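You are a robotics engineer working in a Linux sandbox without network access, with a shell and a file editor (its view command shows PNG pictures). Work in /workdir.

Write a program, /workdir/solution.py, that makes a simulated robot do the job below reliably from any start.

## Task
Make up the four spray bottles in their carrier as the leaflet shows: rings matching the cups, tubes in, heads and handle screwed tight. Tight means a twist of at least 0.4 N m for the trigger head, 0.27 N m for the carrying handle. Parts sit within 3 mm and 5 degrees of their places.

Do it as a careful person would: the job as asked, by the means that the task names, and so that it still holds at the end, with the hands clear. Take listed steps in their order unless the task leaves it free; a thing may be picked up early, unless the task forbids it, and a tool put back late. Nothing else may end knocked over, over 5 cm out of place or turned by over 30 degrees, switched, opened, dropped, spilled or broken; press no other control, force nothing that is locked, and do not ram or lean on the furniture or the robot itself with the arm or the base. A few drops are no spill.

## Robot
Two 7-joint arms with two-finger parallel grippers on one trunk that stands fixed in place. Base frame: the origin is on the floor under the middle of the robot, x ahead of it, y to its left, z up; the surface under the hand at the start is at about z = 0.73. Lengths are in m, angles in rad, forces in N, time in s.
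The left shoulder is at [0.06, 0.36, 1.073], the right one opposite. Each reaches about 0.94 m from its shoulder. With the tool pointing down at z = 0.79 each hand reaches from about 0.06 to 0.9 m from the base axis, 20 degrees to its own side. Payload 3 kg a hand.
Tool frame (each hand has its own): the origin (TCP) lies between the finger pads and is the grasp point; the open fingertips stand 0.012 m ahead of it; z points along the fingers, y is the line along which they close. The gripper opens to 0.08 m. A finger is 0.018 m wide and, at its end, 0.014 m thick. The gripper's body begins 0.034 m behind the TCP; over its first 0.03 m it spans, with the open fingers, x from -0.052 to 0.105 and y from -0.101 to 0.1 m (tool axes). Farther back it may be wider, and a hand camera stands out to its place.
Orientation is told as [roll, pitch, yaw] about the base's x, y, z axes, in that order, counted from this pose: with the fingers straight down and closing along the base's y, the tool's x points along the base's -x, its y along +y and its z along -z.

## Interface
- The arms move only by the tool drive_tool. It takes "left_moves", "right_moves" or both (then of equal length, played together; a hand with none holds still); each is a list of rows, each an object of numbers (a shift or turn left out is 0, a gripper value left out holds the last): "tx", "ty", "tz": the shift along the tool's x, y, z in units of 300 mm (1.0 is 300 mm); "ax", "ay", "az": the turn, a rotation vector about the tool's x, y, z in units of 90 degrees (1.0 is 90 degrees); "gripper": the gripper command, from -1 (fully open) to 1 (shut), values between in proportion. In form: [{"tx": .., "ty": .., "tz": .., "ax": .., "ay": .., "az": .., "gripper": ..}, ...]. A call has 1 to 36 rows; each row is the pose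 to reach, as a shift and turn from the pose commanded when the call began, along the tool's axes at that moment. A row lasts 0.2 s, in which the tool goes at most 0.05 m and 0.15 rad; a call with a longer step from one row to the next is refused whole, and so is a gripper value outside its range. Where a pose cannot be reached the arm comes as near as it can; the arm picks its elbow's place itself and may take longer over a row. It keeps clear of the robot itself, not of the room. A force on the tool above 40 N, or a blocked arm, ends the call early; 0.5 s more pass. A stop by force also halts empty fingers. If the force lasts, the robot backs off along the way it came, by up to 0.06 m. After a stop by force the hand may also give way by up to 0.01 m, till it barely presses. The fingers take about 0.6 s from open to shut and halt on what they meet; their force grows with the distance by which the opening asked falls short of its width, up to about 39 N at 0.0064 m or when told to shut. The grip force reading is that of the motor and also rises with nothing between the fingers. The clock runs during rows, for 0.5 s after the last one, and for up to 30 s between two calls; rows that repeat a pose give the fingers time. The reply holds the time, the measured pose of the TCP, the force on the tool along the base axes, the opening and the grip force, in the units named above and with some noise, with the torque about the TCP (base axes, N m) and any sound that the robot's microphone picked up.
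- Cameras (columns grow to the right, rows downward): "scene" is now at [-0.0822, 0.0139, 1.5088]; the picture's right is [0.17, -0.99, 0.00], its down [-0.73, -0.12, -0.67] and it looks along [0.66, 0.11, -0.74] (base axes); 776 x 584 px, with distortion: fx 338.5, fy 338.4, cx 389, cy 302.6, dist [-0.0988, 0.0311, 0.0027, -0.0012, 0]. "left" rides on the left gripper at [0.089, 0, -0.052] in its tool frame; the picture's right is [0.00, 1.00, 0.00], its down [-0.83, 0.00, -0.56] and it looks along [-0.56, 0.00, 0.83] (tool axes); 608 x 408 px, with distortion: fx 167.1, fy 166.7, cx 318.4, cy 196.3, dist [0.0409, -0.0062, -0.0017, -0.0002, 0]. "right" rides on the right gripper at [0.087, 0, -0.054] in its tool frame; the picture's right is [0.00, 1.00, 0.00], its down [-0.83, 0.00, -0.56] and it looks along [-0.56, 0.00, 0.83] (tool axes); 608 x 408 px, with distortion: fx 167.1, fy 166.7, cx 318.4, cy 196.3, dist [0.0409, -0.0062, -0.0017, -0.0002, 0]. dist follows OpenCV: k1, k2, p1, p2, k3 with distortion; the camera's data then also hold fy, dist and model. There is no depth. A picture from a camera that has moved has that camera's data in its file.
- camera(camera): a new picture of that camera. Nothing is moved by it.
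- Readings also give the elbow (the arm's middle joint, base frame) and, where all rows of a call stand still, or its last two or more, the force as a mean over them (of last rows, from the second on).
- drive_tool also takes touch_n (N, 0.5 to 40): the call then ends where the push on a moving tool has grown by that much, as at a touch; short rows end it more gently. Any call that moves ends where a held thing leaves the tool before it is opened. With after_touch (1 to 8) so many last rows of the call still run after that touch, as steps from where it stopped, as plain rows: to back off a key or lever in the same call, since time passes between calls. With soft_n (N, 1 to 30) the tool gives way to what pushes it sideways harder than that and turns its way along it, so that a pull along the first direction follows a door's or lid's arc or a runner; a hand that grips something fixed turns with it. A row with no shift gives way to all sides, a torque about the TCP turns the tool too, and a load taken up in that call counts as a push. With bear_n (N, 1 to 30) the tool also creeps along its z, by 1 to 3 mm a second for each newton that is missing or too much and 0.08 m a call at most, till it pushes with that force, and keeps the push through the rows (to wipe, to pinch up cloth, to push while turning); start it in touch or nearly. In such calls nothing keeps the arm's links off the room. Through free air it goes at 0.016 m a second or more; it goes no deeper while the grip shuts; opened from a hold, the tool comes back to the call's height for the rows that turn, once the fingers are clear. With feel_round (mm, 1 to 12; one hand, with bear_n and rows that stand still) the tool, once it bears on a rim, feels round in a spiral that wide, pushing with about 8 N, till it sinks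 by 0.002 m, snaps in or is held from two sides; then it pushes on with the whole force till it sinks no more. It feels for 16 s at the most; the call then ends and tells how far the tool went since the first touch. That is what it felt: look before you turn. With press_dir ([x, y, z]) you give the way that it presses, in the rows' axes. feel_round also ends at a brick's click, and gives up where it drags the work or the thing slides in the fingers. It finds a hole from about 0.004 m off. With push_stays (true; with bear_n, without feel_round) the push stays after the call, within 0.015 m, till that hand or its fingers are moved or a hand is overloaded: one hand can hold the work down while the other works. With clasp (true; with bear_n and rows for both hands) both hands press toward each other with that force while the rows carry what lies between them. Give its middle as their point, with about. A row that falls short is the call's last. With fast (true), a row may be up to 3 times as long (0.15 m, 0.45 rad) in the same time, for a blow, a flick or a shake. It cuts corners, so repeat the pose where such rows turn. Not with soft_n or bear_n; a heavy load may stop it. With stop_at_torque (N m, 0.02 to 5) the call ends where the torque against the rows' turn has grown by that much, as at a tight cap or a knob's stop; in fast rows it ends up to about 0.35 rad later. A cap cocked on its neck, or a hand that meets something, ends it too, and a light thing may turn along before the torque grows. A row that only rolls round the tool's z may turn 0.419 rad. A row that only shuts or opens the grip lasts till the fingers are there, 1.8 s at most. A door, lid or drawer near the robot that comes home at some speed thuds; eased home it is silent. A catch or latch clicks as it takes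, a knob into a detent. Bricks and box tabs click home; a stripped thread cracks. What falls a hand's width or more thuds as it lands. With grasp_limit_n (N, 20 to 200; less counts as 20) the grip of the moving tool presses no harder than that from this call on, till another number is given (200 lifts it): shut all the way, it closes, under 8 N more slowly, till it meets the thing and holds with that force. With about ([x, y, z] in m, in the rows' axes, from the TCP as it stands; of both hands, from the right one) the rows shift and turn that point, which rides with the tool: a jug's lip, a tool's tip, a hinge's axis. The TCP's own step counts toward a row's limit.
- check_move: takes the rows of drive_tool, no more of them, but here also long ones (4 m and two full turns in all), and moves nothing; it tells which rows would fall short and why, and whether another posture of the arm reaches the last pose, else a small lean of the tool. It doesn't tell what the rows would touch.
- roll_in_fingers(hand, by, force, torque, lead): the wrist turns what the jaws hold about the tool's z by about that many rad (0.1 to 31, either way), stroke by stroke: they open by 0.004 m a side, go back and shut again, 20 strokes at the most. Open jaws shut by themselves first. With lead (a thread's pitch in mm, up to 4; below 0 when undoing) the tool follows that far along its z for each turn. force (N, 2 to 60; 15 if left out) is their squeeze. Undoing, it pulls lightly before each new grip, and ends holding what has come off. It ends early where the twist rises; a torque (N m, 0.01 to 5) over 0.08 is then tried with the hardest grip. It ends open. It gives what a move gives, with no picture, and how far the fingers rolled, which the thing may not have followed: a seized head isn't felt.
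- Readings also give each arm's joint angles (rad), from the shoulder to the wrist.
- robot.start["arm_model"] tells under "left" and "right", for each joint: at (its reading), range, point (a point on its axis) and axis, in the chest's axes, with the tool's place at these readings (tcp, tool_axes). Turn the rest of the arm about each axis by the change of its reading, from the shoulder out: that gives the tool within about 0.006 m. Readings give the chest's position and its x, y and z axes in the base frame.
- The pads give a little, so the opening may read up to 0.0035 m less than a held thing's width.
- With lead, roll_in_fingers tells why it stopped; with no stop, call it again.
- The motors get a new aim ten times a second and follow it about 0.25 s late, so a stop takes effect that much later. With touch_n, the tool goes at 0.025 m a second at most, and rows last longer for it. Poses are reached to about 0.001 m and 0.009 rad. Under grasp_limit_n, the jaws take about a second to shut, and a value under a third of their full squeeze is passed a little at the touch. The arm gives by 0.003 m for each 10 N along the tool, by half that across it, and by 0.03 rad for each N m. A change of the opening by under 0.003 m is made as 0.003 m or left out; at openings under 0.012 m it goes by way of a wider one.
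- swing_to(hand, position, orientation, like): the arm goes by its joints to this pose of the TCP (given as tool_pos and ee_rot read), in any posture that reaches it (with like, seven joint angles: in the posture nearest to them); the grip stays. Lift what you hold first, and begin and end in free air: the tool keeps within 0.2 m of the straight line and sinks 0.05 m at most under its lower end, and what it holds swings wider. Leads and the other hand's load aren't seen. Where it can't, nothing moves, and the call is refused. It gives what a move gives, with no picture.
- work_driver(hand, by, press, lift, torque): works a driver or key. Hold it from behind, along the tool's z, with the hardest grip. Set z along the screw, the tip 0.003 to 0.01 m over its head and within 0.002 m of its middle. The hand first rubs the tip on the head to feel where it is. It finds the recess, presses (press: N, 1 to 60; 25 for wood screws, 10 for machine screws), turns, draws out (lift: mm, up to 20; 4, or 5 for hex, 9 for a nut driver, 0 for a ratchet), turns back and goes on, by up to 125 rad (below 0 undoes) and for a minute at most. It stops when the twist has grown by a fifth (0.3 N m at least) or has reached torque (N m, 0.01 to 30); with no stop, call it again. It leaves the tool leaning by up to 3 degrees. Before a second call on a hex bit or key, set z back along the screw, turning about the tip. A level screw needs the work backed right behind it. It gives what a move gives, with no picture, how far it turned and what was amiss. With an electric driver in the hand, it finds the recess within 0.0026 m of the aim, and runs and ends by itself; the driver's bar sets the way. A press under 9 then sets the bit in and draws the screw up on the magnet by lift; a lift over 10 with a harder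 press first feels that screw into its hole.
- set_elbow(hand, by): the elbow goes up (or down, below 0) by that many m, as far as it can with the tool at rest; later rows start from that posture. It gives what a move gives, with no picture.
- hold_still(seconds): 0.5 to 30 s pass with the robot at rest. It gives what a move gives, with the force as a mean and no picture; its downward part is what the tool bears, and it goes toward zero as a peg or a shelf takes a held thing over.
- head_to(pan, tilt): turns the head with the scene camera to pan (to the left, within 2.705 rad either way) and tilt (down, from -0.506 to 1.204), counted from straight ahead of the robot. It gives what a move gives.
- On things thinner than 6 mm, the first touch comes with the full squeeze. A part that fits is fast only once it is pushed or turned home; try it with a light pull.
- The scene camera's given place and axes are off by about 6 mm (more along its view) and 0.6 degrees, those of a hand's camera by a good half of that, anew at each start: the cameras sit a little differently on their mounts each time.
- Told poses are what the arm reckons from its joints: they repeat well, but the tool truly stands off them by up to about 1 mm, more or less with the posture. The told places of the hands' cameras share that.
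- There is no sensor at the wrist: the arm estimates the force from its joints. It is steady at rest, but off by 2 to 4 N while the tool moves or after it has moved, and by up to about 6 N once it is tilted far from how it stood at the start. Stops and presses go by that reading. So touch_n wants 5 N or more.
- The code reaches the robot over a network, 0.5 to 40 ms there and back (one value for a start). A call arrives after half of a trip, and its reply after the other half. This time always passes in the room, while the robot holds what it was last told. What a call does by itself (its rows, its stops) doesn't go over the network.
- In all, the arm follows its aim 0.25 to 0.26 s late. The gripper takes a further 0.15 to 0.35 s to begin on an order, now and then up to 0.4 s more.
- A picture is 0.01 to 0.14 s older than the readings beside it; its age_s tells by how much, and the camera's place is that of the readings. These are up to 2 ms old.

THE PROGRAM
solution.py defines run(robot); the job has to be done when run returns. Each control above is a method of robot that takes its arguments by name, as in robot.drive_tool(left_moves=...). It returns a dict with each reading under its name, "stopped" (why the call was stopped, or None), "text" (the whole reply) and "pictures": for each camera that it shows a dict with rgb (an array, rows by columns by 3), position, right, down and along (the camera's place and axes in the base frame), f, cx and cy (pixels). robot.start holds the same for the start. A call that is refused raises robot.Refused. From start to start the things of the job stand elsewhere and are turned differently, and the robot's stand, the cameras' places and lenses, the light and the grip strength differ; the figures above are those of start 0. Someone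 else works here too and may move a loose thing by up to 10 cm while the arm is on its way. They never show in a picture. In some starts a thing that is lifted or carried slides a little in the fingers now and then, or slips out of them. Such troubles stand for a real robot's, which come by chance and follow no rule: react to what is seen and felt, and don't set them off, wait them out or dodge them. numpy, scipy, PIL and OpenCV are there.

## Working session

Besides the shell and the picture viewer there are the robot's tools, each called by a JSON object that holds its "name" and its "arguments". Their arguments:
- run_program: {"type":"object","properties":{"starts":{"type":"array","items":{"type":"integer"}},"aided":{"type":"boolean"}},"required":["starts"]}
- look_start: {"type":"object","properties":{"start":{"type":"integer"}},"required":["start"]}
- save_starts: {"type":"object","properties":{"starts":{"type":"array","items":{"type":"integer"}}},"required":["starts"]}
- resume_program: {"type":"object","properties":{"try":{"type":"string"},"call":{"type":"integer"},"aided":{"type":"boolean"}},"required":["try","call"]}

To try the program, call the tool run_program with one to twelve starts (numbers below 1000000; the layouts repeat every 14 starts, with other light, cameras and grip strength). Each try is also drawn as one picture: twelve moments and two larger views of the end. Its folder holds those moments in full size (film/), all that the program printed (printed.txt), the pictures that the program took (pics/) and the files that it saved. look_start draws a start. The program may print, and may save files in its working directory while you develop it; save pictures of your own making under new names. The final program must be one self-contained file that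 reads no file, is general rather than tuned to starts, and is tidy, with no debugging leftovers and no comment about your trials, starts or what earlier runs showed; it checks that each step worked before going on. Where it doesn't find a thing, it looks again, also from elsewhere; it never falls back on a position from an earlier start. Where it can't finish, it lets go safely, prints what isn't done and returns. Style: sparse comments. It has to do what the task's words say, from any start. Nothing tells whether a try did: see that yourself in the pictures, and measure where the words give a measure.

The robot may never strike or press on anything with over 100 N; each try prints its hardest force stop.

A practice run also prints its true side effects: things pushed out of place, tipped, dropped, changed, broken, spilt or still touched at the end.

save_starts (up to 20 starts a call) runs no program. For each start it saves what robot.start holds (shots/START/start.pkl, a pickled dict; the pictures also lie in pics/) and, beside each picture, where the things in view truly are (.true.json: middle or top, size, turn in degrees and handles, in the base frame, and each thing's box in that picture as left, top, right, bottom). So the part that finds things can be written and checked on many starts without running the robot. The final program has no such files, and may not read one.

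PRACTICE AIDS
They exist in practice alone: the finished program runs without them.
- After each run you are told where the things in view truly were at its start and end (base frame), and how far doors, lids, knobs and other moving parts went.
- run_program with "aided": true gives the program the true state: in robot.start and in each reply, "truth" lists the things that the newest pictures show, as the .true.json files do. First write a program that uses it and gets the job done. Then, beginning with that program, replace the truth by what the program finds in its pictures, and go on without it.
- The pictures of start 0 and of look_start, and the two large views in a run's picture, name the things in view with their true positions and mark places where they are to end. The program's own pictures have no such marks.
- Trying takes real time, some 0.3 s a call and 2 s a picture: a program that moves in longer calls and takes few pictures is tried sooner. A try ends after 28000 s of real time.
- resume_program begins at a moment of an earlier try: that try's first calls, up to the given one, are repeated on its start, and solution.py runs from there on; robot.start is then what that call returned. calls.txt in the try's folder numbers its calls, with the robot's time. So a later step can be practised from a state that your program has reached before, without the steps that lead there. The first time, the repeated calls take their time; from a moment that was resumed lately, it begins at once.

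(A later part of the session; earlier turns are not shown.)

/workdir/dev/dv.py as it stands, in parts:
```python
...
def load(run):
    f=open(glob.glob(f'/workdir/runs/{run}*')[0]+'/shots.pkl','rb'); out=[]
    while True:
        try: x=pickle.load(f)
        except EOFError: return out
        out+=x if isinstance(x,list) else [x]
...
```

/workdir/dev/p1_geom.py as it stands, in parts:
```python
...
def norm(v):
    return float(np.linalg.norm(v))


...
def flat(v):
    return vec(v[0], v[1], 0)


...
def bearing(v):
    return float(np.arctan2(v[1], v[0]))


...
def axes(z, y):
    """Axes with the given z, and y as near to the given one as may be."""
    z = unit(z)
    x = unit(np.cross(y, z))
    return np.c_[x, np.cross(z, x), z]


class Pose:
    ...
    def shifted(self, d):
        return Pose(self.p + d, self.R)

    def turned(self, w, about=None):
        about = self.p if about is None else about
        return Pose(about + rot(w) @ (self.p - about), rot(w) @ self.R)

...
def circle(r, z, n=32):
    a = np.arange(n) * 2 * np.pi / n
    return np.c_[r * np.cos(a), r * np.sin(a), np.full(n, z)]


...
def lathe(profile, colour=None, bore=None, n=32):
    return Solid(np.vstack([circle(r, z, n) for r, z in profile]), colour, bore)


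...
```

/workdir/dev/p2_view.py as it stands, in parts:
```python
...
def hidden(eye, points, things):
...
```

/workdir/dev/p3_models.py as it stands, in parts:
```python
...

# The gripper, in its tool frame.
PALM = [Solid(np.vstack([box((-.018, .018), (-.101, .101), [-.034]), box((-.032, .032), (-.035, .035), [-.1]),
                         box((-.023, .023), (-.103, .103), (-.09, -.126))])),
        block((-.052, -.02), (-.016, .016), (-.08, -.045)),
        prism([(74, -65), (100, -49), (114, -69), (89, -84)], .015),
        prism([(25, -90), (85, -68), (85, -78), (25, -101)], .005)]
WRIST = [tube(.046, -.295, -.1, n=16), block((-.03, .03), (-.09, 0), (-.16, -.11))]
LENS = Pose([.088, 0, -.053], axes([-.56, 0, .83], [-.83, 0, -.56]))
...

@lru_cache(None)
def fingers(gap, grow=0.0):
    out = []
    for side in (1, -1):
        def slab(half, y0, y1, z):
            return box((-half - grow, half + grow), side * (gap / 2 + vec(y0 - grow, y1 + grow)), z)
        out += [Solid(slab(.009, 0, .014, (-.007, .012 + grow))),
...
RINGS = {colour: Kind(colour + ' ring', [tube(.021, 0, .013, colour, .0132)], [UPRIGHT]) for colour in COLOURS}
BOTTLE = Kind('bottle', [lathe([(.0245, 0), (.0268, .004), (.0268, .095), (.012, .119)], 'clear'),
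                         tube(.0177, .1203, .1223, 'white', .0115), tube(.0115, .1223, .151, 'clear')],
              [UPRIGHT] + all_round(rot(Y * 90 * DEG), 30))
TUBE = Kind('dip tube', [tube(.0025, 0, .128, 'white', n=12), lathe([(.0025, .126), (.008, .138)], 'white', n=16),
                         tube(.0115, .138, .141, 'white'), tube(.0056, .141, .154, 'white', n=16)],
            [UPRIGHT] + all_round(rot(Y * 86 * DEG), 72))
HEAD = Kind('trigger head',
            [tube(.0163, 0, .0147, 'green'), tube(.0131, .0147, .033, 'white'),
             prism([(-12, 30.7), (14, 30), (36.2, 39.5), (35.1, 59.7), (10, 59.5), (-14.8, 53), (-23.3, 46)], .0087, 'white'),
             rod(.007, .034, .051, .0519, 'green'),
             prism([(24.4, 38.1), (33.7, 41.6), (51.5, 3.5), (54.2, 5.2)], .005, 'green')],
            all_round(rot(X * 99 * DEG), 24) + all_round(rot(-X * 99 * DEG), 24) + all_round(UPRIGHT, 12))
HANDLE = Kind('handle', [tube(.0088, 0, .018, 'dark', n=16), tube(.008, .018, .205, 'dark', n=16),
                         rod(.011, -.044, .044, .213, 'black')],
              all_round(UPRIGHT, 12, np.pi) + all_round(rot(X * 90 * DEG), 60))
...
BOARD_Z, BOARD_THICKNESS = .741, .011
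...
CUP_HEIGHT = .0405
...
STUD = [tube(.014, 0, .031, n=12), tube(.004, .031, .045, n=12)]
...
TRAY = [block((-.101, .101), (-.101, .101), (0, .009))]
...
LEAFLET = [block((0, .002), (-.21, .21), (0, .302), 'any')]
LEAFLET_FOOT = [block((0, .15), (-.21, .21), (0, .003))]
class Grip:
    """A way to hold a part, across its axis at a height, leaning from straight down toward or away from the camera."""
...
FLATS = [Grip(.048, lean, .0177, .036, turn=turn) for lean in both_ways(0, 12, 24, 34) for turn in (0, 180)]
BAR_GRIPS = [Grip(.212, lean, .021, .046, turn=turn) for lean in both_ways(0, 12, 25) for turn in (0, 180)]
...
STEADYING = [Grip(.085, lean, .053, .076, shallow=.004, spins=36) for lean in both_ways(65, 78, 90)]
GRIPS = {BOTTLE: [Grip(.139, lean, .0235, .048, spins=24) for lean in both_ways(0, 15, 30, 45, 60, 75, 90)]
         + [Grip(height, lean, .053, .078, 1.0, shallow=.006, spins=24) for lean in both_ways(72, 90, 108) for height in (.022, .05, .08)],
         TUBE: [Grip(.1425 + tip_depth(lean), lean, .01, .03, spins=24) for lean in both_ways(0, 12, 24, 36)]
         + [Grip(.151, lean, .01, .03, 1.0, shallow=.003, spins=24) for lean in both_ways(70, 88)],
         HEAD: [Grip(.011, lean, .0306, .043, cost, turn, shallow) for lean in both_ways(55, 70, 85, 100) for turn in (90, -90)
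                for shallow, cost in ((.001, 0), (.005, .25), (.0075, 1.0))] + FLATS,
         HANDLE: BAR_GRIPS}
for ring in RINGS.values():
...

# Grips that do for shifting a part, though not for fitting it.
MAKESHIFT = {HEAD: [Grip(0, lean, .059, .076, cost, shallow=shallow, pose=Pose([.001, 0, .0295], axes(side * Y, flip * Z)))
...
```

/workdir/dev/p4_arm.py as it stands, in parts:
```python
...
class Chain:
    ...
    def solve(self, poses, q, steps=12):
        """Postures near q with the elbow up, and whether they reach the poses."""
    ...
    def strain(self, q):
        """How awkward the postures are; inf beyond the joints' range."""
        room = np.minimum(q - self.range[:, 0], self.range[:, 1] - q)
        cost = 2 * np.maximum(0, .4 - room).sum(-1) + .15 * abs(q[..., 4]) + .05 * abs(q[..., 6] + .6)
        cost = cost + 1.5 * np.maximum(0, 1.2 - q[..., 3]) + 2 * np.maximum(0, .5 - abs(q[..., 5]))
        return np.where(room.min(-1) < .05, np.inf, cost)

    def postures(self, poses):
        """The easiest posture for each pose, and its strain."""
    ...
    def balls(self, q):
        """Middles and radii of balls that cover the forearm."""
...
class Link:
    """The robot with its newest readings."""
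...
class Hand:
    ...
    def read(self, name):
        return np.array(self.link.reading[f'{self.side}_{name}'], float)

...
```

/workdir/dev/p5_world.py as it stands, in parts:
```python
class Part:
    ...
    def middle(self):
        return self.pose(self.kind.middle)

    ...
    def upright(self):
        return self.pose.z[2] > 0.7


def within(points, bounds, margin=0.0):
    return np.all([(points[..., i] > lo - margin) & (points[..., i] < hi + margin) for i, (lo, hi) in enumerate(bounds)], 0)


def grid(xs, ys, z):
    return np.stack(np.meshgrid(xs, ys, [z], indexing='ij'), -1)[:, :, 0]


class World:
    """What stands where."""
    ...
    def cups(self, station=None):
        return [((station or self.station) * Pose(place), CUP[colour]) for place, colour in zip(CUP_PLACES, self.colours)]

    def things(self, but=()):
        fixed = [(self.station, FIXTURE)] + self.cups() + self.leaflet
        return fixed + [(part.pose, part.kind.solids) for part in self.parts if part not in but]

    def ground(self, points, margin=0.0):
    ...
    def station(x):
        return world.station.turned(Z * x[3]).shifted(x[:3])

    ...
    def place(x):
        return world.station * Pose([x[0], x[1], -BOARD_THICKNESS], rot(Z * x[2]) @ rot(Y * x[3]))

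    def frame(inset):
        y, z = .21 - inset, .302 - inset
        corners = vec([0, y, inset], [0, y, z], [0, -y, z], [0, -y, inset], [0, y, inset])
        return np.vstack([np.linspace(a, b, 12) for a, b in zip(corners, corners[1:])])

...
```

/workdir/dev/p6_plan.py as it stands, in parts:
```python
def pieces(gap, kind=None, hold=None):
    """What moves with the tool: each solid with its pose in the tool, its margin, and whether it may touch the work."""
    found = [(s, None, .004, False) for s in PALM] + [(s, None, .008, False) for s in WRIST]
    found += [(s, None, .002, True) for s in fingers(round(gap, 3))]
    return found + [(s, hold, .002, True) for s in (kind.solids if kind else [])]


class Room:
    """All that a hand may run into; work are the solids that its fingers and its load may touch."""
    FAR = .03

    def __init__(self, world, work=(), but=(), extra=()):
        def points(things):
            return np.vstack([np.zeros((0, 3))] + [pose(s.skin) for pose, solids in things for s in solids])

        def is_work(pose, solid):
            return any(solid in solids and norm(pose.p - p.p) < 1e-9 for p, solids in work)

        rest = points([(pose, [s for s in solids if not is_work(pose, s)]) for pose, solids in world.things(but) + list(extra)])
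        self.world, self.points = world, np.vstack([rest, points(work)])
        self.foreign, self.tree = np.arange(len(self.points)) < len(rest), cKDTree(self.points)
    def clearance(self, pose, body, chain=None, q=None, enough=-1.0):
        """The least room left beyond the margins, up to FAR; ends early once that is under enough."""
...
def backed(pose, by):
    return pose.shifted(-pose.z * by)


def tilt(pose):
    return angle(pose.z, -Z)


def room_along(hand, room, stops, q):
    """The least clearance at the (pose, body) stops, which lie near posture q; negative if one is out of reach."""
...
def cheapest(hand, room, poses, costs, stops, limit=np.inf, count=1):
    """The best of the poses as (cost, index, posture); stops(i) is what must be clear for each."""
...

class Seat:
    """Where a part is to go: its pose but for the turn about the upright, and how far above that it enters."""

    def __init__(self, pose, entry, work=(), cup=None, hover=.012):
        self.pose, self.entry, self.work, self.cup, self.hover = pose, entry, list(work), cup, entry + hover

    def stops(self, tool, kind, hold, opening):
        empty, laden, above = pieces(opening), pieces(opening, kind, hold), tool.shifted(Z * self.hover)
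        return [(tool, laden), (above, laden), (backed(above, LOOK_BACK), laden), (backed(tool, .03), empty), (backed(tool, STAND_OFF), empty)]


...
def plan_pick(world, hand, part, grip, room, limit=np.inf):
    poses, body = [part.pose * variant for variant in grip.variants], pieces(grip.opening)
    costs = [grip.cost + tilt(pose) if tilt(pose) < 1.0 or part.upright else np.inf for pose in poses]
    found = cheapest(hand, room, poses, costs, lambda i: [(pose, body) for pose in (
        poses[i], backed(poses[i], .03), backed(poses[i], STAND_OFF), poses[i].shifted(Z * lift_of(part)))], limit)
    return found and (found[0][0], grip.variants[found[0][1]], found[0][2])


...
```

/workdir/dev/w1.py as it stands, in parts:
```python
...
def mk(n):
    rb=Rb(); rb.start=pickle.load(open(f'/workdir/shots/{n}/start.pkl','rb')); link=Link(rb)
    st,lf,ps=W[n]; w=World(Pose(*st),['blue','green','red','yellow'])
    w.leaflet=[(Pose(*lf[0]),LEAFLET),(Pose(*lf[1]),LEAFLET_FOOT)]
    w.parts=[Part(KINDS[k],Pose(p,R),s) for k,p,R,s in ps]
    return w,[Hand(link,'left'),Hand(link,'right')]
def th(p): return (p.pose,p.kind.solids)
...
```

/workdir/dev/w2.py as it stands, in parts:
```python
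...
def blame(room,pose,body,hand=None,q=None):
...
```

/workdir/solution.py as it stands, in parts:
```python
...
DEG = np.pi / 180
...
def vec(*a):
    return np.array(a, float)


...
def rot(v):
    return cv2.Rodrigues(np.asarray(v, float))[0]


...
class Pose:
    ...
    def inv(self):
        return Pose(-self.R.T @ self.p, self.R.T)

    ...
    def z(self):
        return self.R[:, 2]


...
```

```bash
cd /workdir/dev; python3 - <<'E'
s=open('p3_models.py').read()
old=s[s.index("         HEAD: [Grip(.011"):s.index("         HANDLE: BAR_GRIPS}")]
s=s.replace(old,"""         HEAD: [Grip(.0105, lean, .0306, .041, cost, turn + roll, shallow) for lean in both_ways(55, 70, 85, 100) for turn in (90, -90)
                for shallow, roll, cost in ((.001, 0, 0), (.005, 0, .25), (.005, 10, .6), (.005, -10, .6), (.0075, 0, 1.0))] + FLATS,
""")
s=s[:s.index("# Grips that do for")]
s+='''

def across_head(x, z, slope, width, opening):
    """Grips on a lying head that do for shifting it, though not for fitting it."""
    return [Grip(0, lean, width, opening, cost, shallow=shallow,
                 pose=Pose([x, 0, z], rot(X * side * roll * DEG) @ axes(side * Y, flip * rot(-Y * slope * DEG) @ X)))
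            for lean in both_ways(0, 18, 36) for side in (1, -1) for flip in (1, -1) for roll in (0, -9)
            for shallow, cost in ((.005, .5), (.009, 1.2))]


MAKESHIFT = {HEAD: across_head(.001, .0295, 90, .059, .076) + across_head(.0455, .0165, 35, .005, .015)
             + across_head(.049, .0519, 90, .013, .023)}
'''
open('p3_models.py','w').write(s)
E
cat > w3.py <<'E'
from w2 import *
w,hands=mk(2); p=min([p for p in w.parts if p.kind is BOTTLE],key=lambda p:norm(p.middle[:2]-(.83,.43))); w.parts=[p,w.parts[0]]
room=Room(w,[th(p)]); h=hands[0]
for g in GRIPS[BOTTLE]:
    for v in g.variants:
        pose=p.pose*v
        if tilt(pose)<.9 and g.width>.05 and g.pose.p[2]<.03:
            q,c=h.chain.postures([pose])
            if np.isfinite(c[0]):
                m,r=h.chain.balls(q[0]); d=room.tree.query(m)[0]-r
                print(g.lean,pose.z.round(2),round(c[0],1),d.round(3),blame(room,pose,pieces(g.opening)))
for n,kind,at in ((3,HEAD,(.75,-.33)),(12,HEAD,(.57,-.28)),(13,HEAD,(.71,-.14))):
    w,hands=mk(n); p=min([p for p in w.parts if p.kind is kind],key=lambda p:norm(p.middle[:2]-at)); w.parts=[p]+[Part(BOTTLE,c[0]) for c in w.cups()]
    r=Room(w,[th(p)]); print(sorted([(round(float(x[0]),1),g.width,g.lean,int(tilt(p.pose*g.pose)/DEG)) for g in GRIPS[p.kind]+MAKESHIFT.get(p.kind,[]) for h in hands for x in [plan_pick(w,h,p,g,r)] if x]))
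E
python3 w3.py | sed 's/np.float64//g' | cut -c1-400
```

```text
-108 [ 0.32 -0.01 -0.95] 0.6 [-0.033 -0.006  0.063  0.135  0.208  0.271  0.043  0.054  0.086 -0.014] [(2, (-0.0047), [0.058, 0.386, 0.054]), (4, (-0.0318), [0.094, 0.377, 0.221])]
-108 [ 0.32  0.24 -0.92] 0.6 [-0.049 -0.012  0.059  0.132  0.206  0.269  0.024  0.038  0.083 -0.009] [(2, (-0.0045), [0.056, 0.379, 0.054])]
-108 [ 0.33  0.47 -0.82] 0.2 [-0.024  0.005  0.063  0.132  0.204  0.266  0.03   0.041  0.084  0.014] [(0, (-0.0002), 'ground/wall'), (8, (-0.0084), 'ground/wall')]
-108 [ 0.33  0.66 -0.67] 0.3 [0.022 0.035 0.072 0.132 0.2   0.26  0.055 0.058 0.091 0.042] [(0, (-0.0263), 'ground/wall'), (8, (-0.018), 'ground/wall'), (9, (-0.008), 'ground/wall')]
-108 [ 0.3  -0.68 -0.67] 0.2 [0.005 0.005 0.042 0.107 0.177 0.238 0.012 0.026 0.055 0.029] [(0, (-0.0259), 'ground/wall'), (2, (-0.0009), [0.056, 0.391, 0.044]), (6, (-0.0179), 'ground/wall'), (7, (-0.0079), 'ground/wall')]
-108 [ 0.3  -0.48 -0.82] 0.2 [-0.045 -0.012  0.049  0.12   0.193  0.256 -0.011  0.028  0.065  0.001] [(0, (0.0002), 'ground/wall'), (2, (-0.0053), [0.058, 0.386, 0.054]), (6, (-0.0082), 'ground/wall')]
-108 [ 0.31 -0.25 -0.92] 0.3 [-0.048 -0.008  0.059  0.131  0.204  0.267  0.013  0.046  0.079 -0.011] [(2, (-0.0041), [0.058, 0.386, 0.054]), (4, (-0.0135), [0.094, 0.396, 0.213])]
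-90 [ 0.01  0.   -1.  ] 0.0 [-0.043  0.005  0.05   0.116  0.187  0.248  0.036  0.057  0.076  0.   ] []
-90 [ 0.02  0.26 -0.97] 0.1 [-0.02   0.016  0.057  0.119  0.188  0.25   0.057  0.066  0.084  0.012] []
-90 [ 0.02  0.5  -0.87] 0.2 [0.014 0.035 0.064 0.119 0.185 0.244 0.08  0.078 0.09  0.037] [(0, (-0.0086), [0.197, 0.264, 0.01]), (5, (0.0007), [0.219, 0.232, 0.061]), (8, (-0.0063), 'ground/wall')]
-90 [ 0.03  0.71 -0.71] 0.2 [0.056 0.062 0.075 0.118 0.177 0.232 0.107 0.099 0.1   0.053] [(0, (-0.0209), 'ground/wall'), (5, (-0.0096), [0.209, 0.224, 0.041]), (8, (-0.0163), 'ground/wall'), (9, (-0.0057), 'ground/wall')]
-90 [-0.01 -0.71 -0.71] 0.3 [0.035 0.026 0.027 0.072 0.137 0.195 0.041 0.019 0.037 0.055] [(0, (-0.0205), 'ground/wall'), (6, (-0.0161), 'ground/wall'), (7, (-0.0055), 'ground/wall')]
-90 [-0.01 -0.5  -0.87] 0.1 [-0.011  0.003  0.031  0.091  0.159  0.22   0.016  0.022  0.05   0.023] [(6, (-0.0061), 'ground/wall')]
-90 [ 0.   -0.26 -0.97] 0.1 [-0.045 -0.002  0.042  0.107  0.177  0.239  0.016  0.04   0.065  0.004] []
-72 [-0.3   0.01 -0.95] 0.5 [0.018 0.002 0.022 0.06  0.123 0.182 0.067 0.054 0.054 0.045] []
-72 [-0.29  0.26 -0.92] 0.5 [0.033 0.023 0.037 0.071 0.13  0.187 0.081 0.081 0.072 0.054] [(0, (-0.0107), [0.219, 0.263, 0.055]), (5, (-0.0137), [0.244, 0.261, 0.105])]
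-72 [-0.29  0.49 -0.83] 0.6 [0.061 0.049 0.053 0.077 0.13  0.184 0.075 0.107 0.089 0.029] [(0, (-0.0231), [0.218, 0.254, 0.055]), (4, (-0.0158), [0.283, 0.258, 0.183]), (5, (-0.0255), [0.236, 0.244, 0.091]), (8, (-0.0083), 'ground/wall')]
72 [-0.3   0.01 -0.95] 0.6 [0.018 0.002 0.022 0.06  0.123 0.182 0.067 0.055 0.054 0.045] []
72 [-0.29  0.26 -0.92] 0.6 [0.033 0.023 0.038 0.072 0.13  0.187 0.081 0.081 0.072 0.054] [(0, (-0.0107), [0.219, 0.263, 0.055])]
72 [-0.29  0.49 -0.83] 0.7 [0.061 0.049 0.053 0.077 0.13  0.184 0.076 0.107 0.089 0.029] [(0, (-0.0231), [0.218, 0.254, 0.055]), (4, (-0.0158), [0.283, 0.258, 0.183]), (6, (-0.0083), 'ground/wall')]
90 [ 0.   -0.26 -0.97] 0.8 [-0.045 -0.002  0.042  0.107  0.177  0.239  0.016  0.04   0.065  0.003] []
90 [ 0.01  0.   -1.  ] 0.2 [-0.043  0.005  0.051  0.116  0.187  0.249  0.036  0.057  0.077  0.   ] []
90 [ 0.02  0.26 -0.97] 0.2 [-0.02   0.016  0.057  0.119  0.189  0.25   0.057  0.066  0.084  0.012] []
90 [ 0.02  0.5  -0.87] 0.2 [0.014 0.035 0.064 0.119 0.185 0.244 0.08  0.078 0.09  0.037] [(0, (-0.0086), [0.197, 0.264, 0.01]), (6, (-0.0063), 'ground/wall')]
90 [ 0.03  0.71 -0.71] 0.2 [0.056 0.062 0.075 0.118 0.177 0.232 0.107 0.099 0.1   0.053] [(0, (-0.0209), 'ground/wall'), (6, (-0.0163), 'ground/wall'), (7, (-0.0057), 'ground/wall')]
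108 [ 0.32 -0.01 -0.95] 1.0 [-0.033 -0.006  0.063  0.135  0.208  0.271  0.043  0.054  0.086 -0.014] [(4, (-0.0318), [0.094, 0.377, 0.221])]
108 [ 0.32  0.24 -0.92] 0.6 [-0.049 -0.012  0.059  0.132  0.206  0.269  0.024  0.038  0.083 -0.009] []
108 [ 0.33  0.47 -0.82] 0.3 [-0.024  0.005  0.063  0.132  0.204  0.266  0.03   0.041  0.084  0.014] [(0, (-0.0002), 'ground/wall'), (6, (-0.0084), 'ground/wall')]
108 [ 0.33  0.66 -0.67] 0.3 [0.022 0.035 0.072 0.132 0.2   0.26  0.055 0.058 0.091 0.042] [(0, (-0.0263), 'ground/wall'), (6, (-0.018), 'ground/wall'), (7, (-0.008), 'ground/wall')]
[(0.7, 0.005, 0, 0), (0.8, 0.005, 0, 0), (0.9, 0.005, 0, 8), (1.0, 0.005, 18, 17), (1.0, 0.013, 0, 0), (1.3, 0.005, 0, 0), (1.3, 0.005, 18, 25), (1.3, 0.0306, -100, 9), (1.3, 0.0306, 100, 9), (1.4, 0.005, -18, 12), (1.4, 0.005, 0, 0), (1.4, 0.005, 18, 12), (1.5, 0.005, 0, 8), (1.6, 0.005, 18, 17), (1.7, 0.005, -18, 18), (1.7, 0.005, 18, 18), (1.7, 0.013, 0, 0), (1.8, 0.005, 18, 25), (1.8, 0.013, 0
[(1.2, 0.059, 0, 3), (1.5, 0.0306, -100, 6), (1.7, 0.059, 0, 3), (2.0, 0.059, 0, 10), (2.5, 0.005, -36, 26), (2.5, 0.005, -18, 15), (2.5, 0.005, 18, 15), (2.5, 0.005, 36, 26), (2.7, 0.005, -36, 33), (2.7, 0.005, 36, 33)]
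[(1.1, 0.059, 0, 0), (1.2, 0.059, -18, 17), (1.4, 0.005, -18, 12), (1.7, 0.059, 36, 35), (1.8, 0.005, -18, 18), (1.8, 0.059, -18, 17), (1.8, 0.059, 0, 0), (2.0, 0.005, -18, 12), (2.0, 0.005, 18, 12), (2.0, 0.005, 18, 18), (2.0, 0.005, 36, 36), (2.1, 0.005, -36, 29), (2.1, 0.005, 36, 36), (2.2, 0.005, 36, 29), (2.2, 0.059, 36, 35), (2.4, 0.005, -18, 18), (2.6, 0.005, -36, 29), (2.6, 0.005, 18, 12),
```

```bash
cd /workdir/dev; cat > w4.py <<'E'
from w2 import *
rng=np.random.default_rng(int(sys.argv[1]))
def anypick(w,hands,p):
    r=Room(w,[th(p)])
    return next((1 for g in sorted(GRIPS[p.kind]+MAKESHIFT.get(p.kind,[]),key=lambda g:g.cost) if tilt(p.pose*g.pose)<1.0 or len(g.variants)>1 for h in hands[::-1] if plan_pick(w,h,p,g,r)),0)
for kind,N in ((HEAD,60),(RINGS['red'],40)):
  res=[]
  while len(res)<N:
    w,hands=mk(rng.choice(list(W))); home=[p for p in w.parts if p.state=='home']; w.parts=home
    at=w.station(vec(rng.uniform(-.2,.06),rng.uniform(-.42,.1) if kind is HEAD else rng.uniform(-.2,.42),0))
    if kind is not HEAD and abs(at-w.station.p)[:2].max()>.16: continue
    rest=kind.rests[rng.integers(24,48) if kind is HEAD else 0]; p=Part(kind,rest.turned(Z*rng.uniform(0,.3),0*Z).shifted(at))
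    r=Room(w)
    if r.tree.query(p.pose(kind.skin))[0].min()<.004 or abs(at-w.station.p)[:2].max()<.11: continue
    w.parts=home+[p]; a=anypick(w,hands,p)
    w.parts=[home[0],p]+([] if kind is HEAD else home[1:])+[Part(BOTTLE,c[0]) for c in w.cups()]; b=anypick(w,hands,p); res.append((a,b))
    if not(a and b): print(kind.name,a,b,w.station.p[:2].round(2),w.station.inv()(p.middle).round(3),p.pose.z.round(2))
  print(kind.name,np.mean(res,0))
E
(python3 w4.py 1 > /tmp/a.txt 2>&1 &  python3 w4.py 2 > /tmp/b.txt 2>&1; wait); cat /tmp/a.txt /tmp/b.txt
```

```text
trigger head [1. 1.]
red ring 0 0 [0.59 0.05] [ 0.049 -0.148  0.006] [0. 0. 1.]
red ring 1 0 [0.64 0.05] [ 0.052 -0.134  0.006] [0. 0. 1.]
red ring [0.975 0.95 ]
trigger head [1. 1.]
red ring 1 0 [0.59 0.06] [ 0.04  -0.128  0.006] [0. 0. 1.]
red ring 1 0 [0.49 0.  ] [ 0.048 -0.131  0.006] [0. 0. 1.]
red ring [1.   0.95]
```

```bash
cd /workdir/dev
python3 - <<'E'
s=open('p3_models.py').read()
s=s.replace("shallow=.006, spins=24) for lean in both_ways(72, 90, 108) for height in (.022, .05, .08)],","shallow=.006, spins=48) for lean in both_ways(63, 74, 90, 106) for height in (.022, .05, .08)],")
open('p3_models.py','w').write(s)
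s=open('p6_plan.py').read()
s=s.replace('''    FAR = .03

    def __init__(self, world, work=(), but=(), extra=()):
''','''    FAR = .03

    def __init__(self, world, work=(), but=(), extra=()):
''')
s=s[:s.index("class Seat:")]
s+='''def arm_things(hand, pose, q, gap):
    """One arm, as something for the other to keep clear of."""
    return [(pose, PALM + WRIST + fingers(round(gap, 3)))] + [(Pose(c), ball(r + .01)) for c, r in zip(*hand.chain.balls(q))]


STAND_OFF, LOOK_BACK = .06, .03
LIFTS = {TUBE: .075, HANDLE: .05}


class Seat:
    """Where a part is to go, how far above that it enters, and what it touches there. A round seat takes it at any turn."""

    def __init__(self, pose, entry, work=(), round_=True):
        self.pose, self.entry, self.work, self.round, self.hover = pose, entry, list(work), round_, entry + .012

    def stops(self, tool, kind, hold, opening):
        empty, laden, above = pieces(opening), pieces(opening, kind, hold), tool.shifted(Z * self.hover)
        return [(tool, laden), (above, laden), (backed(above, LOOK_BACK), laden), (backed(tool, .03), empty), (backed(tool, STAND_OFF), empty)]


class Pick:
    def __init__(self, cost, hand, part, grip, variant, q):
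        self.cost, self.hand, self.part, self.grip, self.variant, self.q = cost, hand, part, grip, variant, q

    @property
    def tool(self):
        return self.part.pose * self.variant


def lift_of(part):
    return LIFTS.get(part.kind, .03) if part.upright else .03


def approach(pose, opening, lift):
    body = pieces(opening)
    return [(p, body) for p in (pose, backed(pose, .03), backed(pose, STAND_OFF), pose.shifted(Z * lift))]


def plan_picks(hand, part, grip, room, limit=np.inf, count=1, lift=None):
    poses, lift = [part.pose * variant for variant in grip.variants], lift_of(part) if lift is None else lift
    costs = [grip.cost + tilt(pose) if tilt(pose) < 1.0 or part.upright else np.inf for pose in poses]
    return [Pick(cost, hand, part, grip, grip.variants[i], q)
            for cost, i, q in cheapest(hand, room, poses, costs, lambda i: approach(poses[i], grip.opening, lift), limit, count)]


def plan_place(hand, kind, hold, opening, seat, room, limit=np.inf):
    """The best tool pose for putting a held part on the seat, as (cost, pose, posture)."""
    poses = [(seat.pose * hold.inv()).turned(Z * yaw, seat.pose.p) for yaw in np.arange(0, 360 if seat.round else 1, 15) * DEG]
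    costs = [.6 * tilt(pose) for pose in poses]
    if kind is HANDLE:
        around = [part.thing for part in room.world.parts if part.kind is not HANDLE]
        costs = [cost + hidden(pose(LENS.p), seat.pose(circle(.012, 0, 8)), around).mean() for cost, pose in zip(costs, poses)]
    found = cheapest(hand, room, poses, costs, lambda i: seat.stops(poses[i], kind, hold, opening), limit)
    return found and (found[0][0], poses[found[0][1]], found[0][2])


def plan_transfer(world, hands, parts, seat, barred=()):
    """The easiest pick from which one of the parts can go straight to the seat, or None."""
    best, limit, places = None, np.inf, {}
    there = Room(world, seat.work, but=parts if len(parts) == 1 else ())
    rooms = [Room(world, [part.thing]) for part in parts]
    for grip in sorted(GRIPS[parts[0].kind], key=lambda g: g.cost + abs(g.lean) * DEG):
        least = .6 * tilt(seat.pose * grip.pose)
        for hand in hands:
            for part, here in zip(parts, rooms):
                if grip.cost + least >= limit or (part, hand, grip) in barred or not places.get((hand, grip), True):
                    continue
                for pick in plan_picks(hand, part, grip, here, limit - least):
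                    if (hand, grip) not in places:
                        places[hand, grip] = plan_place(hand, part.kind, grip.pose.inv(), grip.opening, seat, there, limit)
                    if places[hand, grip] and pick.cost + places[hand, grip][0] < limit:
                        best, limit = pick, pick.cost + places[hand, grip][0]
    return best


def free_spots(world, room):
    """Places on the board, far apart, with the most room around them first."""
    spots = world.station(grid(np.arange(-.15, .06, .02), np.arange(-.34, .35, .02), 0).reshape(-1, 3))
    standing = room.points[room.points[:, 2] > BOARD_Z + .002]
    low, high = (cKDTree(standing[standing[:, 2] > BOARD_Z + z, :2]).query(spots[:, :2])[0] for z in (0, .04))
    found = []
    for i in np.argsort(-np.minimum(low, .09) - .5 * np.minimum(high, .15) + .1 * np.maximum(0, .42 - spots[:, 0])):
        if all(norm(spots[i] - spot) > .07 for spot in found):
            found.append(spots[i])
    return found[:6]


def plan_shift(world, hands, part, seat, barred=()):
    """A pick, and a place to lay the part from where it can go to the seat, or None."""
    kind, here = part.kind, Room(world, [part.thing])
    room, there = Room(world, but=[part]), Room(world, seat.work, but=[part])
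    picks = sorted((pick for hand in hands for grip in GRIPS[kind] + MAKESHIFT.get(kind, []) if (part, hand, grip) not in barred
                    for pick in plan_picks(hand, part, grip, here)), key=lambda pick: pick.cost)[:8]
    fitting = {hand: [grip for grip in GRIPS[kind] if picks and grip.cost == 0
                      and plan_place(hand, kind, grip.pose.inv(), grip.opening, seat, there)] for hand in hands}
    for spot in free_spots(world, room):
        rests, onward = [rest.shifted(spot) for rest in kind.rests if rest.z[2] < .7 or kind not in (HEAD, TUBE, HANDLE)], {}
        for hand in hands:
            options = [(rest, grip, rest * variant) for rest in rests for grip in fitting[hand] for variant in grip.variants[::2]
                       if (rest.R @ variant.z)[2] < -.94]
            poses = [pose for _, _, pose in options]
            for cost, i, _ in cheapest(hand, room, poses, list(map(tilt, poses)), lambda i: approach(poses[i], options[i][1].opening, .03), count=14):
                onward[options[i][0]] = min(cost, onward.get(options[i][0], np.inf))
        plans = []
        for pick in picks:
            options = [(Seat(rest, .01, round_=False), cost, variant) for rest, cost in onward.items() for variant in pick.grip.variants]
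            poses = [place.pose * variant for place, _, variant in options]
            costs = [pick.cost + cost + tilt(pose) for (_, cost, _), pose in zip(options, poses)]
            for cost, i, _ in cheapest(pick.hand, room, poses, costs, lambda i: options[i][0].stops(
                    poses[i], kind, options[i][2].inv(), pick.grip.opening), min([np.inf] + [plan[0] for plan in plans])):
                plans.append((cost, pick, Seat(poses[i] * pick.variant.inv(), .01, round_=False)))
        if plans:
            return min(plans, key=lambda plan: plan[0])[1:]


SWEEP = 10 * DEG


def sweep(hand, room, tool, q, body, axis):
    """The postures, by whole steps of turn about the upright through axis, to which the tool can go from here."""
    found = {0: q}
    for way in (1, -1):
        for step in range(way, 34 * way, way):
            pose = tool.turned(Z * step * SWEEP, axis)
            q, ok = hand.chain.solve([pose], found[step - way], 6)
            if not ok[0] or hand.chain.strain(q[0]) > 1.8 or room.clearance(pose, body, hand.chain, q[0], 0) < 0:
                break
            found[step] = q[0]
    return found


def plan_turns(world, hand, part, grips, barred=()):
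    """The picks by which a standing part can be turned, each with its sweep."""
    here, around, found = Room(world, [part.thing]), Room(world, world.under(part), but=[part]), []
    for grip in sorted(grips, key=lambda g: tilt(g.pose)):
        if tilt(grip.pose) > .01 and any(len(steps) > 22 for _, steps in found):
            break
        for pick in [] if (part, hand, grip) in barred else plan_picks(hand, part, grip, here, lift=0):
            found.append((pick, sweep(hand, around, pick.tool, pick.q, pieces(grip.opening, part.kind, grip.pose.inv()), part.pose.p)))
    return found


def plan_steadying(world, hand, bottle, head):
    """Picks by which a hand can hold the bottle in its cup, whatever way the head points."""
    room = Room(world, [bottle.thing], but=[head])
    return sorted((pick for grip in STEADYING for pick in plan_picks(hand, bottle, grip, room, count=3, lift=0)), key=lambda pick: pick.cost)


def plan_twist(world, pick, steps, holders):
    """Yields the steps of a sweep from which the head can be twisted on, each with the holders that fit beside it."""
    head, hand = pick.part, pick.hand
    for step in sorted(steps, key=lambda step: hand.chain.strain(steps[step]) + .01 * abs(step)):
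        if step - 3 in steps:
            turns = [(Pose().turned(Z * k * SWEEP, head.pose.p), steps[k]) for k in (step, step - 3)]
            room = Room(world, but=world.parts, extra=[thing for turn, q in turns for thing in
                                                       arm_things(hand, turn * pick.tool, q, .02) + [(turn * head.pose, HEAD.solids)]])
            fitting = [holder for holder in holders if room_along(holder.hand, room, approach(holder.tool, holder.grip.opening, 0), holder.q) >= 0]
            if fitting:
                yield step, fitting
'''
open('p6_plan.py','w').write(s)
s=open('p3_models.py').read()
s=s.replace('''# The gripper, in its tool frame.''','''@lru_cache(None)
def ball(r):
    return [lathe([(r * np.cos(a), r * np.sin(a)) for a in np.linspace(-1.3, 1.3, 5)], n=10)]


# The gripper, in its tool frame.''')
open('p3_models.py','w').write(s)
s=open('p5_world.py').read()
s=s.replace('''        return self.pose.z[2] > 0.7
''','''        return self.pose.z[2] > 0.7

    @property
    def thing(self):
        return self.pose, self.kind.solids
''')
s=s.replace('''        return fixed + [(part.pose, part.kind.solids) for part in self.parts if part not in but]
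''','''        return fixed + [part.thing for part in self.parts if part not in but]

    def under(self, part):
        """What the part is fitted to."""
        near = [thing for thing in self.cups() + [other.thing for other in self.parts if other is not part]
                if norm(flat(thing[0].p - part.pose.p)) < .01]
        return near + [(self.station, TRAY + STUD)]
''')
open('p5_world.py','w').write(s)
E
cat > w1.py <<'E'
from dv import *
W=pickle.load(open('worlds.pkl','rb'))
KINDS={k.name:k for k in [BOTTLE,TUBE,HEAD,HANDLE]+list(RINGS.values())}
class Rb: pass
def mk(n):
    rb=Rb(); rb.start=pickle.load(open(f'/workdir/shots/{n}/start.pkl','rb')); link=Link(rb)
    st,lf,ps=W[n]; w=World(Pose(*st),['blue','green','red','yellow'])
    w.leaflet=[(Pose(*lf[0]),LEAFLET),(Pose(*lf[1]),LEAFLET_FOOT)]
    w.parts=[Part(KINDS[k],Pose(p,R),s) for k,p,R,s in ps]
    return w,[Hand(link,'left'),Hand(link,'right')]
def th(p): return (p.pose,p.kind.solids)
if __name__=='__main__':
  for n in map(int,sys.argv[1].split(',')):
    w,hands=mk(n); print('== layout',n,w.station.p)
    def do(kind,pose,entry,i):
        seat=Seat(pose,entry,w.under(Part(kind,pose)))
        t=time.time(); parts=[p for p in w.parts if p.kind is kind and p.state!='done']
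        pl=plan_transfer(w,hands,parts,seat)
        if pl is None:
            for part in parts:
                sh=plan_shift(w,hands,part,seat)
                if sh: break
            if sh:
                print('   shift',kind.name,part.middle.round(2),sh[0].hand.side,sh[0].grip.width,sh[0].grip.lean,'to',sh[1].pose(kind.middle).round(2),sh[1].pose.z.round(1),'%.1fs'%(time.time()-t)); part.pose=sh[1].pose
                pl=plan_transfer(w,hands,parts,seat)
        if pl is None: print('  ',kind.name,i,'NO PLAN %.1fs'%(time.time()-t),[p.middle.round(2).tolist() for p in parts]); part=parts[0]; part.pose=pose
        else:
            part=pl.part; c,tool,q=plan_place(pl.hand,kind,pl.grip.pose.inv(),pl.grip.opening,seat,Room(w,seat.work,but=[part]))
            if kind in (HEAD,HANDLE): print('  ',kind.name,i,pl.hand.side,part.middle.round(2),'lean',pl.grip.lean,'w',pl.grip.width,pl.grip.cost,'cost %.2f %.2f %.1fs'%(pl.cost,c,time.time()-t))
            part.pose=tool*pl.grip.pose.inv()
        part.state='done'
        return part
    cups=w.cups(); B={}
    for i in (1,0,3,2): B[i]=do(BOTTLE,cups[i][0],CUP_HEIGHT,i)
    w.parts=[p for p in w.parts if p.kind not in list(RINGS.values())+[TUBE]]+[Part(k,c[0]*Pose(Z*z),'done') for c in cups for k,z in ((RINGS['red'],.1205),(TUBE,.012))]
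    for i in (0,1,2,3):
        p=do(HEAD,cups[i][0]*Pose(Z*.144),.023,i); p.pose=p.pose.shifted(-Z*.006); t=time.time(); print('       yaw',round(bearing(p.pose.R[:,0])/DEG))
        for h,o in (hands,hands[::-1]):
            T=sorted(plan_turns(w,h,p,FLATS),key=lambda t:-len(t[1])); H=plan_steadying(w,o,B[i],p)
            print('       ',h.side,[(k.grip.lean,min(s),max(s)) for k,s in T[:3]],'holders',len(H),[(s,len(f)) for k,st in T[:2] for s,f in [next(plan_twist(w,k,st,H),(None,[]))]] if H else '','%.1fs'%(time.time()-t))
        p.pose=cups[i][0]*Pose(Z*.138,rot(Z*(90 if i%2==0 else -90)*DEG))
    p=do(HANDLE,w.station*Pose(Z*.035),.012,None)
    for h in hands: print('       ',h.side,[(k.grip.lean,min(s),max(s)) for k,s in sorted(plan_turns(w,h,p,BAR_GRIPS),key=lambda t:-len(t[1]))[:3]])
E
(python3 w1.py 0,2,3,5 > /tmp/a.txt 2>&1 &  python3 w1.py 8,12,13,10 > /tmp/b.txt 2>&1; wait); cat /tmp/a.txt /tmp/b.txt
```

```text
== layout 0 [0.6393 0.0546 0.741 ]
   shift bottle [0.87 0.32 0.76] left 0.053 -90 to [0.49 0.25 0.77] [-0.7 -0.7  0. ] 5.0s
   trigger head 0 left [ 0.42 -0.2   0.75] lean -70 w 0.0306 0 cost 0.78 0.98 2.7s
       yaw 150
        left [(0, -1, 30), (0, -19, 12)] holders 0  1.2s
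        right [(0, -22, 9), (0, -4, 27)] holders 4 [(None, 0), (10, 1)] 4.3s
   trigger head 1 right [ 0.54 -0.27  0.76] lean 85 w 0.0306 0 cost 0.65 1.21 3.1s
       yaw 15
        left [(0, -25, 7), (0, -7, 25)] holders 5 [(6, 1), (5, 2)] 3.2s
        right [(0, -10, 22), (0, -28, 4)] holders 0  4.5s
   trigger head 2 right [ 0.44 -0.09  0.76] lean 85 w 0.0306 0 cost 0.67 1.13 2.2s
       yaw -135
        left [(0, -9, 22), (0, -27, 4)] holders 9 [(0, 3), (0, 3)] 1.9s
        right [(0, -29, 2), (0, -11, 20)] holders 12 [(0, 3), (0, 3)] 4.1s
   trigger head 3 right [ 0.52 -0.09  0.76] lean -85 w 0.0306 0.25 cost 0.63 1.38 1.8s
       yaw -15
        left [(0, -22, 9), (0, -4, 27)] holders 12 [(0, 4), (0, 4)] 2.3s
        right [(0, -6, 25), (0, -24, 7)] holders 10 [(0, 3), (0, 4)] 4.4s
   handle None left [0.69 0.44 0.85] lean 0 w 0.021 0.0 cost 0.03 0.00 0.2s
        left [(0, -17, 14)]
        right [(0, -2, 30), (0, -20, 12)]
== layout 2 [0.5896 0.0541 0.741 ]
   bottle 2 NO PLAN 1.7s [[0.83, 0.43, 0.76]]
   trigger head 0 left [ 0.55 -0.1   0.76] lean -70 w 0.0306 0 cost 0.92 0.99 3.9s
       yaw 150
        left [(0, -1, 30), (0, -19, 12)] holders 0  1.2s
        right [(0, -22, 9), (0, -4, 27)] holders 6 [(9, 1), (8, 1)] 4.9s
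   trigger head 1 right [ 0.49 -0.26  0.76] lean -70 w 0.0306 0 cost 1.09 1.01 4.1s
       yaw 30
        left [(0, -26, 5), (0, -8, 23)] holders 5 [(5, 1), (4, 2)] 3.3s
        right [(0, -11, 20), (0, -29, 2)] holders 0  4.6s
   shift trigger head [ 0.54 -0.4   0.75] right 0.005 18 to [0.44 0.37 0.75] [ 1.   0.  -0.2] 9.7s
   trigger head 2 left [0.44 0.37 0.75] lean -70 w 0.0306 0 cost 0.93 1.18 12.7s
       yaw -150
        left [(0, -8, 23), (0, -26, 5)] holders 9 [(0, 2), (0, 2)] 2.1s
        right [(0, -28, 4), (0, -10, 22)] holders 12 [(0, 3), (0, 3)] 4.5s
   shift trigger head [0.46 0.03 0.76] left 0.059 0 to [0.44 0.37 0.75] [ 0.9 -0.5 -0.2] 12.1s
   trigger head 3 left [0.44 0.37 0.75] lean 70 w 0.0306 0 cost 1.28 0.90 13.7s
       yaw -30
        left [(0, -21, 10), (0, -3, 28)] holders 12 [(0, 3), (0, 3)] 2.1s
        right [(0, -4, 27), (0, -22, 9)] holders 10 [(0, 3), (0, 3)] 4.2s
   handle None left [0.64 0.44 0.85] lean 0 w 0.021 0.0 cost 0.03 0.00 0.2s
        left [(0, -17, 14)]
        right [(0, -1, 30), (0, -19, 12)]
== layout 3 [ 0.7407 -0.0444  0.741 ]
   trigger head 0 left [ 0.55 -0.09  0.76] lean -55 w 0.0306 0 cost 1.47 0.92 4.0s
       yaw 180
        left [(-24, -9, 4), (-12, -8, 3), (24, -4, 4)] holders 0  1.0s
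        right [(-24, -4, 9), (-12, -2, 7), (24, -4, 4)] holders 0  2.0s
   trigger head 1 right [ 0.54 -0.43  0.76] lean 85 w 0.0306 0 cost 0.87 1.25 2.0s
       yaw 0
        left [(34, -4, 1)] holders 4 [(None, 0)] 0.7s
        right [(0, -9, 22), (0, -27, 4)] holders 0  1.8s
   trigger head 2 right [ 0.66 -0.45  0.76] lean 85 w 0.0306 0 cost 1.22 1.15 1.8s
       yaw -135
        left [(0, -10, 22), (0, -28, 4)] holders 9 [(0, 3), (0, 3)] 1.9s
        right [(0, -31, 1), (0, -13, 19)] holders 12 [(-1, 3), (0, 3)] 3.9s
   shift trigger head [ 0.75 -0.33  0.76] right 0.005 0 to [0.61 0.2  0.75] [ 1.   0.  -0.2] 8.3s
   trigger head 3 left [0.61 0.2  0.75] lean 85 w 0.0306 0 cost 0.67 1.18 9.5s
       yaw -60
        left [(0, -18, 14), (0, 0, 32)] holders 12 [(1, 1), (3, 3)] 2.3s
        right [(0, -3, 28), (0, -21, 10)] holders 9 [(0, 3), (0, 3)] 4.0s
   handle None left [0.79 0.34 0.85] lean -12 w 0.021 0.0 cost 0.28 0.18 1.0s
        left [(-25, -10, 6), (0, -1, 15), (0, -1, 15)]
        right [(0, -7, 24), (0, -25, 6)]
== layout 5 [0.6897 0.0061 0.741 ]
   trigger head 0 left [ 0.46 -0.26  0.75] lean 70 w 0.0306 0.25 cost 0.86 1.00 3.7s
       yaw 165
        left [(0, -3, 28), (0, -21, 10)] holders 0  1.1s
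        right [(-24, -3, 13), (-12, -3, 12), (12, -3, 6)] holders 2 [(6, 1), (6, 1)] 2.8s
   trigger head 1 right [ 0.6  -0.28  0.75] lean 85 w 0.0306 0 cost 0.72 1.24 2.9s
       yaw 0
        left [(-12, -11, 5), (-24, -7, 5), (12, -5, 5)] holders 2 [(None, 0), (None, 0)] 2.2s
        right [(0, -9, 23), (0, -27, 5)] holders 0  3.4s
   trigger head 2 left [ 0.53 -0.01  0.75] lean 85 w 0.0306 0 cost 1.07 1.30 3.2s
       yaw -90
        left [(0, -14, 17)] holders 9 [(0, 3)] 1.4s
        right [(0, -17, 15)] holders 12 [(0, 8)] 3.0s
   trigger head 3 right [ 0.63 -0.38  0.75] lean 85 w 0.0306 0.25 cost 1.33 1.28 1.8s
       yaw -90
        left [(0, -15, 17)] holders 12 [(4, 1)] 2.1s
        right [(0, -17, 14)] holders 9 [(0, 2)] 3.4s
   handle None left [0.74 0.39 0.85] lean 0 w 0.021 0.0 cost 0.03 0.00 0.2s
        left [(0, -17, 14)]
        right [(0, -2, 29), (0, -20, 11)]
== layout 8 [0.4898 0.0043 0.741 ]
   trigger head 0 left [ 0.43 -0.27  0.76] lean -85 w 0.0306 0 cost 0.63 1.18 2.9s
       yaw 135
        left [(0, -1, 30), (0, -19, 12)] holders 0  1.4s
        right [(0, -21, 11), (0, -3, 29)] holders 9 [(9, 1), (8, 1)] 5.7s
   trigger head 1 right [ 0.44 -0.18  0.76] lean 85 w 0.0306 0.25 cost 1.82 1.22 4.8s
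       yaw 0
        left [(0, -24, 7), (0, -6, 25)] holders 3 [(None, 0), (None, 0)] 3.6s
        right [(0, -8, 23), (0, -26, 5)] holders 0  4.9s
   trigger head 2 left [ 0.31 -0.36  0.76] lean 85 w 0.0306 0 cost 0.92 1.25 2.8s
       yaw -90
        left [(0, -15, 16)] holders 9 [(0, 3)] 1.6s
        right [(0, -15, 16)] holders 12 [(0, 7)] 3.6s
   shift trigger head [ 0.48 -0.45  0.74] right 0.0306 100 to [0.4  0.26 0.75] [ 0.5  0.9 -0.2] 11.6s
   trigger head 3 right [0.4  0.26 0.75] lean 85 w 0.0306 0 cost 0.66 1.25 13.9s
       yaw -90
        left [(0, -16, 15)] holders 12 [(0, 1)] 2.0s
        right [(0, -16, 15)] holders 10 [(1, 1)] 4.0s
   handle None left [0.54 0.39 0.85] lean 0 w 0.021 0.0 cost 0.03 0.00 0.2s
        left [(0, -17, 15)]
        right [(0, 0, 32), (0, -18, 14)]
== layout 12 [ 0.5896 -0.0941  0.741 ]
   trigger head 0 left [ 0.4  -0.16  0.75] lean 85 w 0.0306 0 cost 0.72 1.27 4.2s
       yaw 150
        left [(0, -3, 29), (0, -21, 11)] holders 0  1.3s
        right [(0, -23, 8), (0, -5, 26)] holders 5 [(8, 1), (7, 1)] 4.5s
   trigger head 1 right [ 0.55 -0.49  0.75] lean 70 w 0.0306 0.25 cost 1.30 0.98 3.6s
       yaw 15
        left [(0, -26, 6), (0, -8, 24)] holders 5 [(6, 1), (5, 1)] 3.4s
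        right [(0, -11, 21), (0, -29, 3)] holders 0  4.6s
   trigger head 2 right [ 0.4  -0.3   0.75] lean 70 w 0.0306 0 cost 1.44 0.78 2.4s
       yaw -135
        left [(0, -11, 21), (0, -29, 3)] holders 10 [(0, 1), (0, 1)] 2.2s
        right [(0, -30, 1), (0, -12, 19)] holders 12 [(-1, 1), (0, 2)] 4.3s
   shift trigger head [ 0.57 -0.28  0.76] right 0.0306 -100 to [0.44 0.23 0.75] [ 0.   1.  -0.2] 10.6s
   trigger head 3 right [0.44 0.23 0.75] lean -85 w 0.0306 0 cost 0.56 1.36 12.4s
       yaw -30
        left [(0, -22, 9), (0, -4, 27)] holders 12 [(0, 3), (0, 3)] 2.3s
        right [(0, -6, 26), (0, -24, 8)] holders 9 [(0, 3), (0, 3)] 4.2s
   handle None left [0.64 0.29 0.85] lean 0 w 0.021 0.0 cost 0.04 0.00 0.2s
        left [(0, -17, 15)]
        right [(0, -1, 30), (0, -19, 12)]
== layout 13 [0.7403 0.005  0.741 ]
   trigger head 0 right [ 0.54 -0.38  0.75] lean -55 w 0.0306 0.25 cost 1.50 1.52 4.5s
       yaw -120
        left [(-24, -17, 0), (24, -9, 0), (34, -9, 0)] holders 0  0.9s
        right [(-24, -8, 2), (-34, -4, 1)] holders 0  1.6s
   trigger head 1 right [0.54 0.03 0.76] lean 70 w 0.0306 0 cost 1.25 1.05 3.0s
       yaw 0
        left [(-24, -7, 2), (34, -4, 3), (24, -4, 2)] holders 4 [(None, 0), (None, 0)] 1.4s
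        right [(-12, -6, 10), (-24, -6, 10), (12, -6, 4)] holders 0  2.6s
   trigger head 2 left [ 0.53 -0.28  0.76] lean 85 w 0.0306 0.25 cost 1.27 1.29 1.9s
       yaw -90
        left [(0, -14, 18), (0, -32, 0)] holders 9 [(0, 3), (-2, 3)] 1.8s
        right [(0, -17, 14)] holders 12 [(0, 8)] 3.5s
   shift trigger head [ 0.71 -0.14  0.76] right 0.005 -18 to [0.59 0.32 0.75] [ 1.   0.3 -0.2] 7.4s
   trigger head 3 left [0.59 0.32 0.75] lean 85 w 0.0306 0 cost 0.67 1.17 8.3s
       yaw -45
        left [(0, -19, 12), (0, -1, 30)] holders 12 [(0, 2), (2, 3)] 2.1s
        right [(0, -4, 27), (0, -22, 9)] holders 9 [(0, 3), (0, 3)] 4.0s
   handle None left [0.79 0.39 0.85] lean 0 w 0.021 0.0 cost 0.03 0.24 0.3s
        left [(0, -17, 14)]
        right [(0, -2, 29), (0, -20, 11)]
== layout 10 [ 0.6394 -0.0444  0.741 ]
   trigger head 0 right [ 0.43 -0.1   0.76] lean -55 w 0.0306 0 cost 1.28 0.91 3.7s
       yaw 30
        left [(0, -26, 5), (0, -8, 23)] holders 0  1.2s
        right [(0, -11, 20), (0, -29, 2)] holders 4 [(None, 0), (-8, 1)] 4.1s
   trigger head 1 right [ 0.48 -0.19  0.76] lean -85 w 0.0306 0 cost 0.63 1.42 2.1s
       yaw 0
        left [(0, -24, 8), (0, -6, 26)] holders 5 [(8, 1), (7, 2)] 3.4s
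        right [(0, -9, 22), (0, -27, 4)] holders 0  4.6s
   trigger head 2 right [ 0.58 -0.5   0.75] lean 85 w 0.0306 0.6 cost 1.58 1.08 1.5s
       yaw -165
        left [(0, -7, 24), (0, -25, 6)] holders 9 [(0, 2), (0, 2)] 2.0s
        right [(0, -27, 4), (0, -9, 22)] holders 12 [(0, 2), (0, 2)] 4.0s
   trigger head 3 right [ 0.55 -0.35  0.76] lean 85 w 0.0306 0.6 cost 1.85 1.26 1.0s
       yaw -30
        left [(0, -21, 10), (0, -3, 28)] holders 12 [(0, 3), (0, 3)] 2.1s
        right [(0, -5, 26), (0, -23, 8)] holders 9 [(0, 3), (0, 3)] 4.0s
   handle None left [0.69 0.34 0.85] lean 0 w 0.021 0.0 cost 0.04 0.01 0.2s
        left [(0, -16, 15)]
        right [(0, -1, 30), (0, -19, 12)]
```

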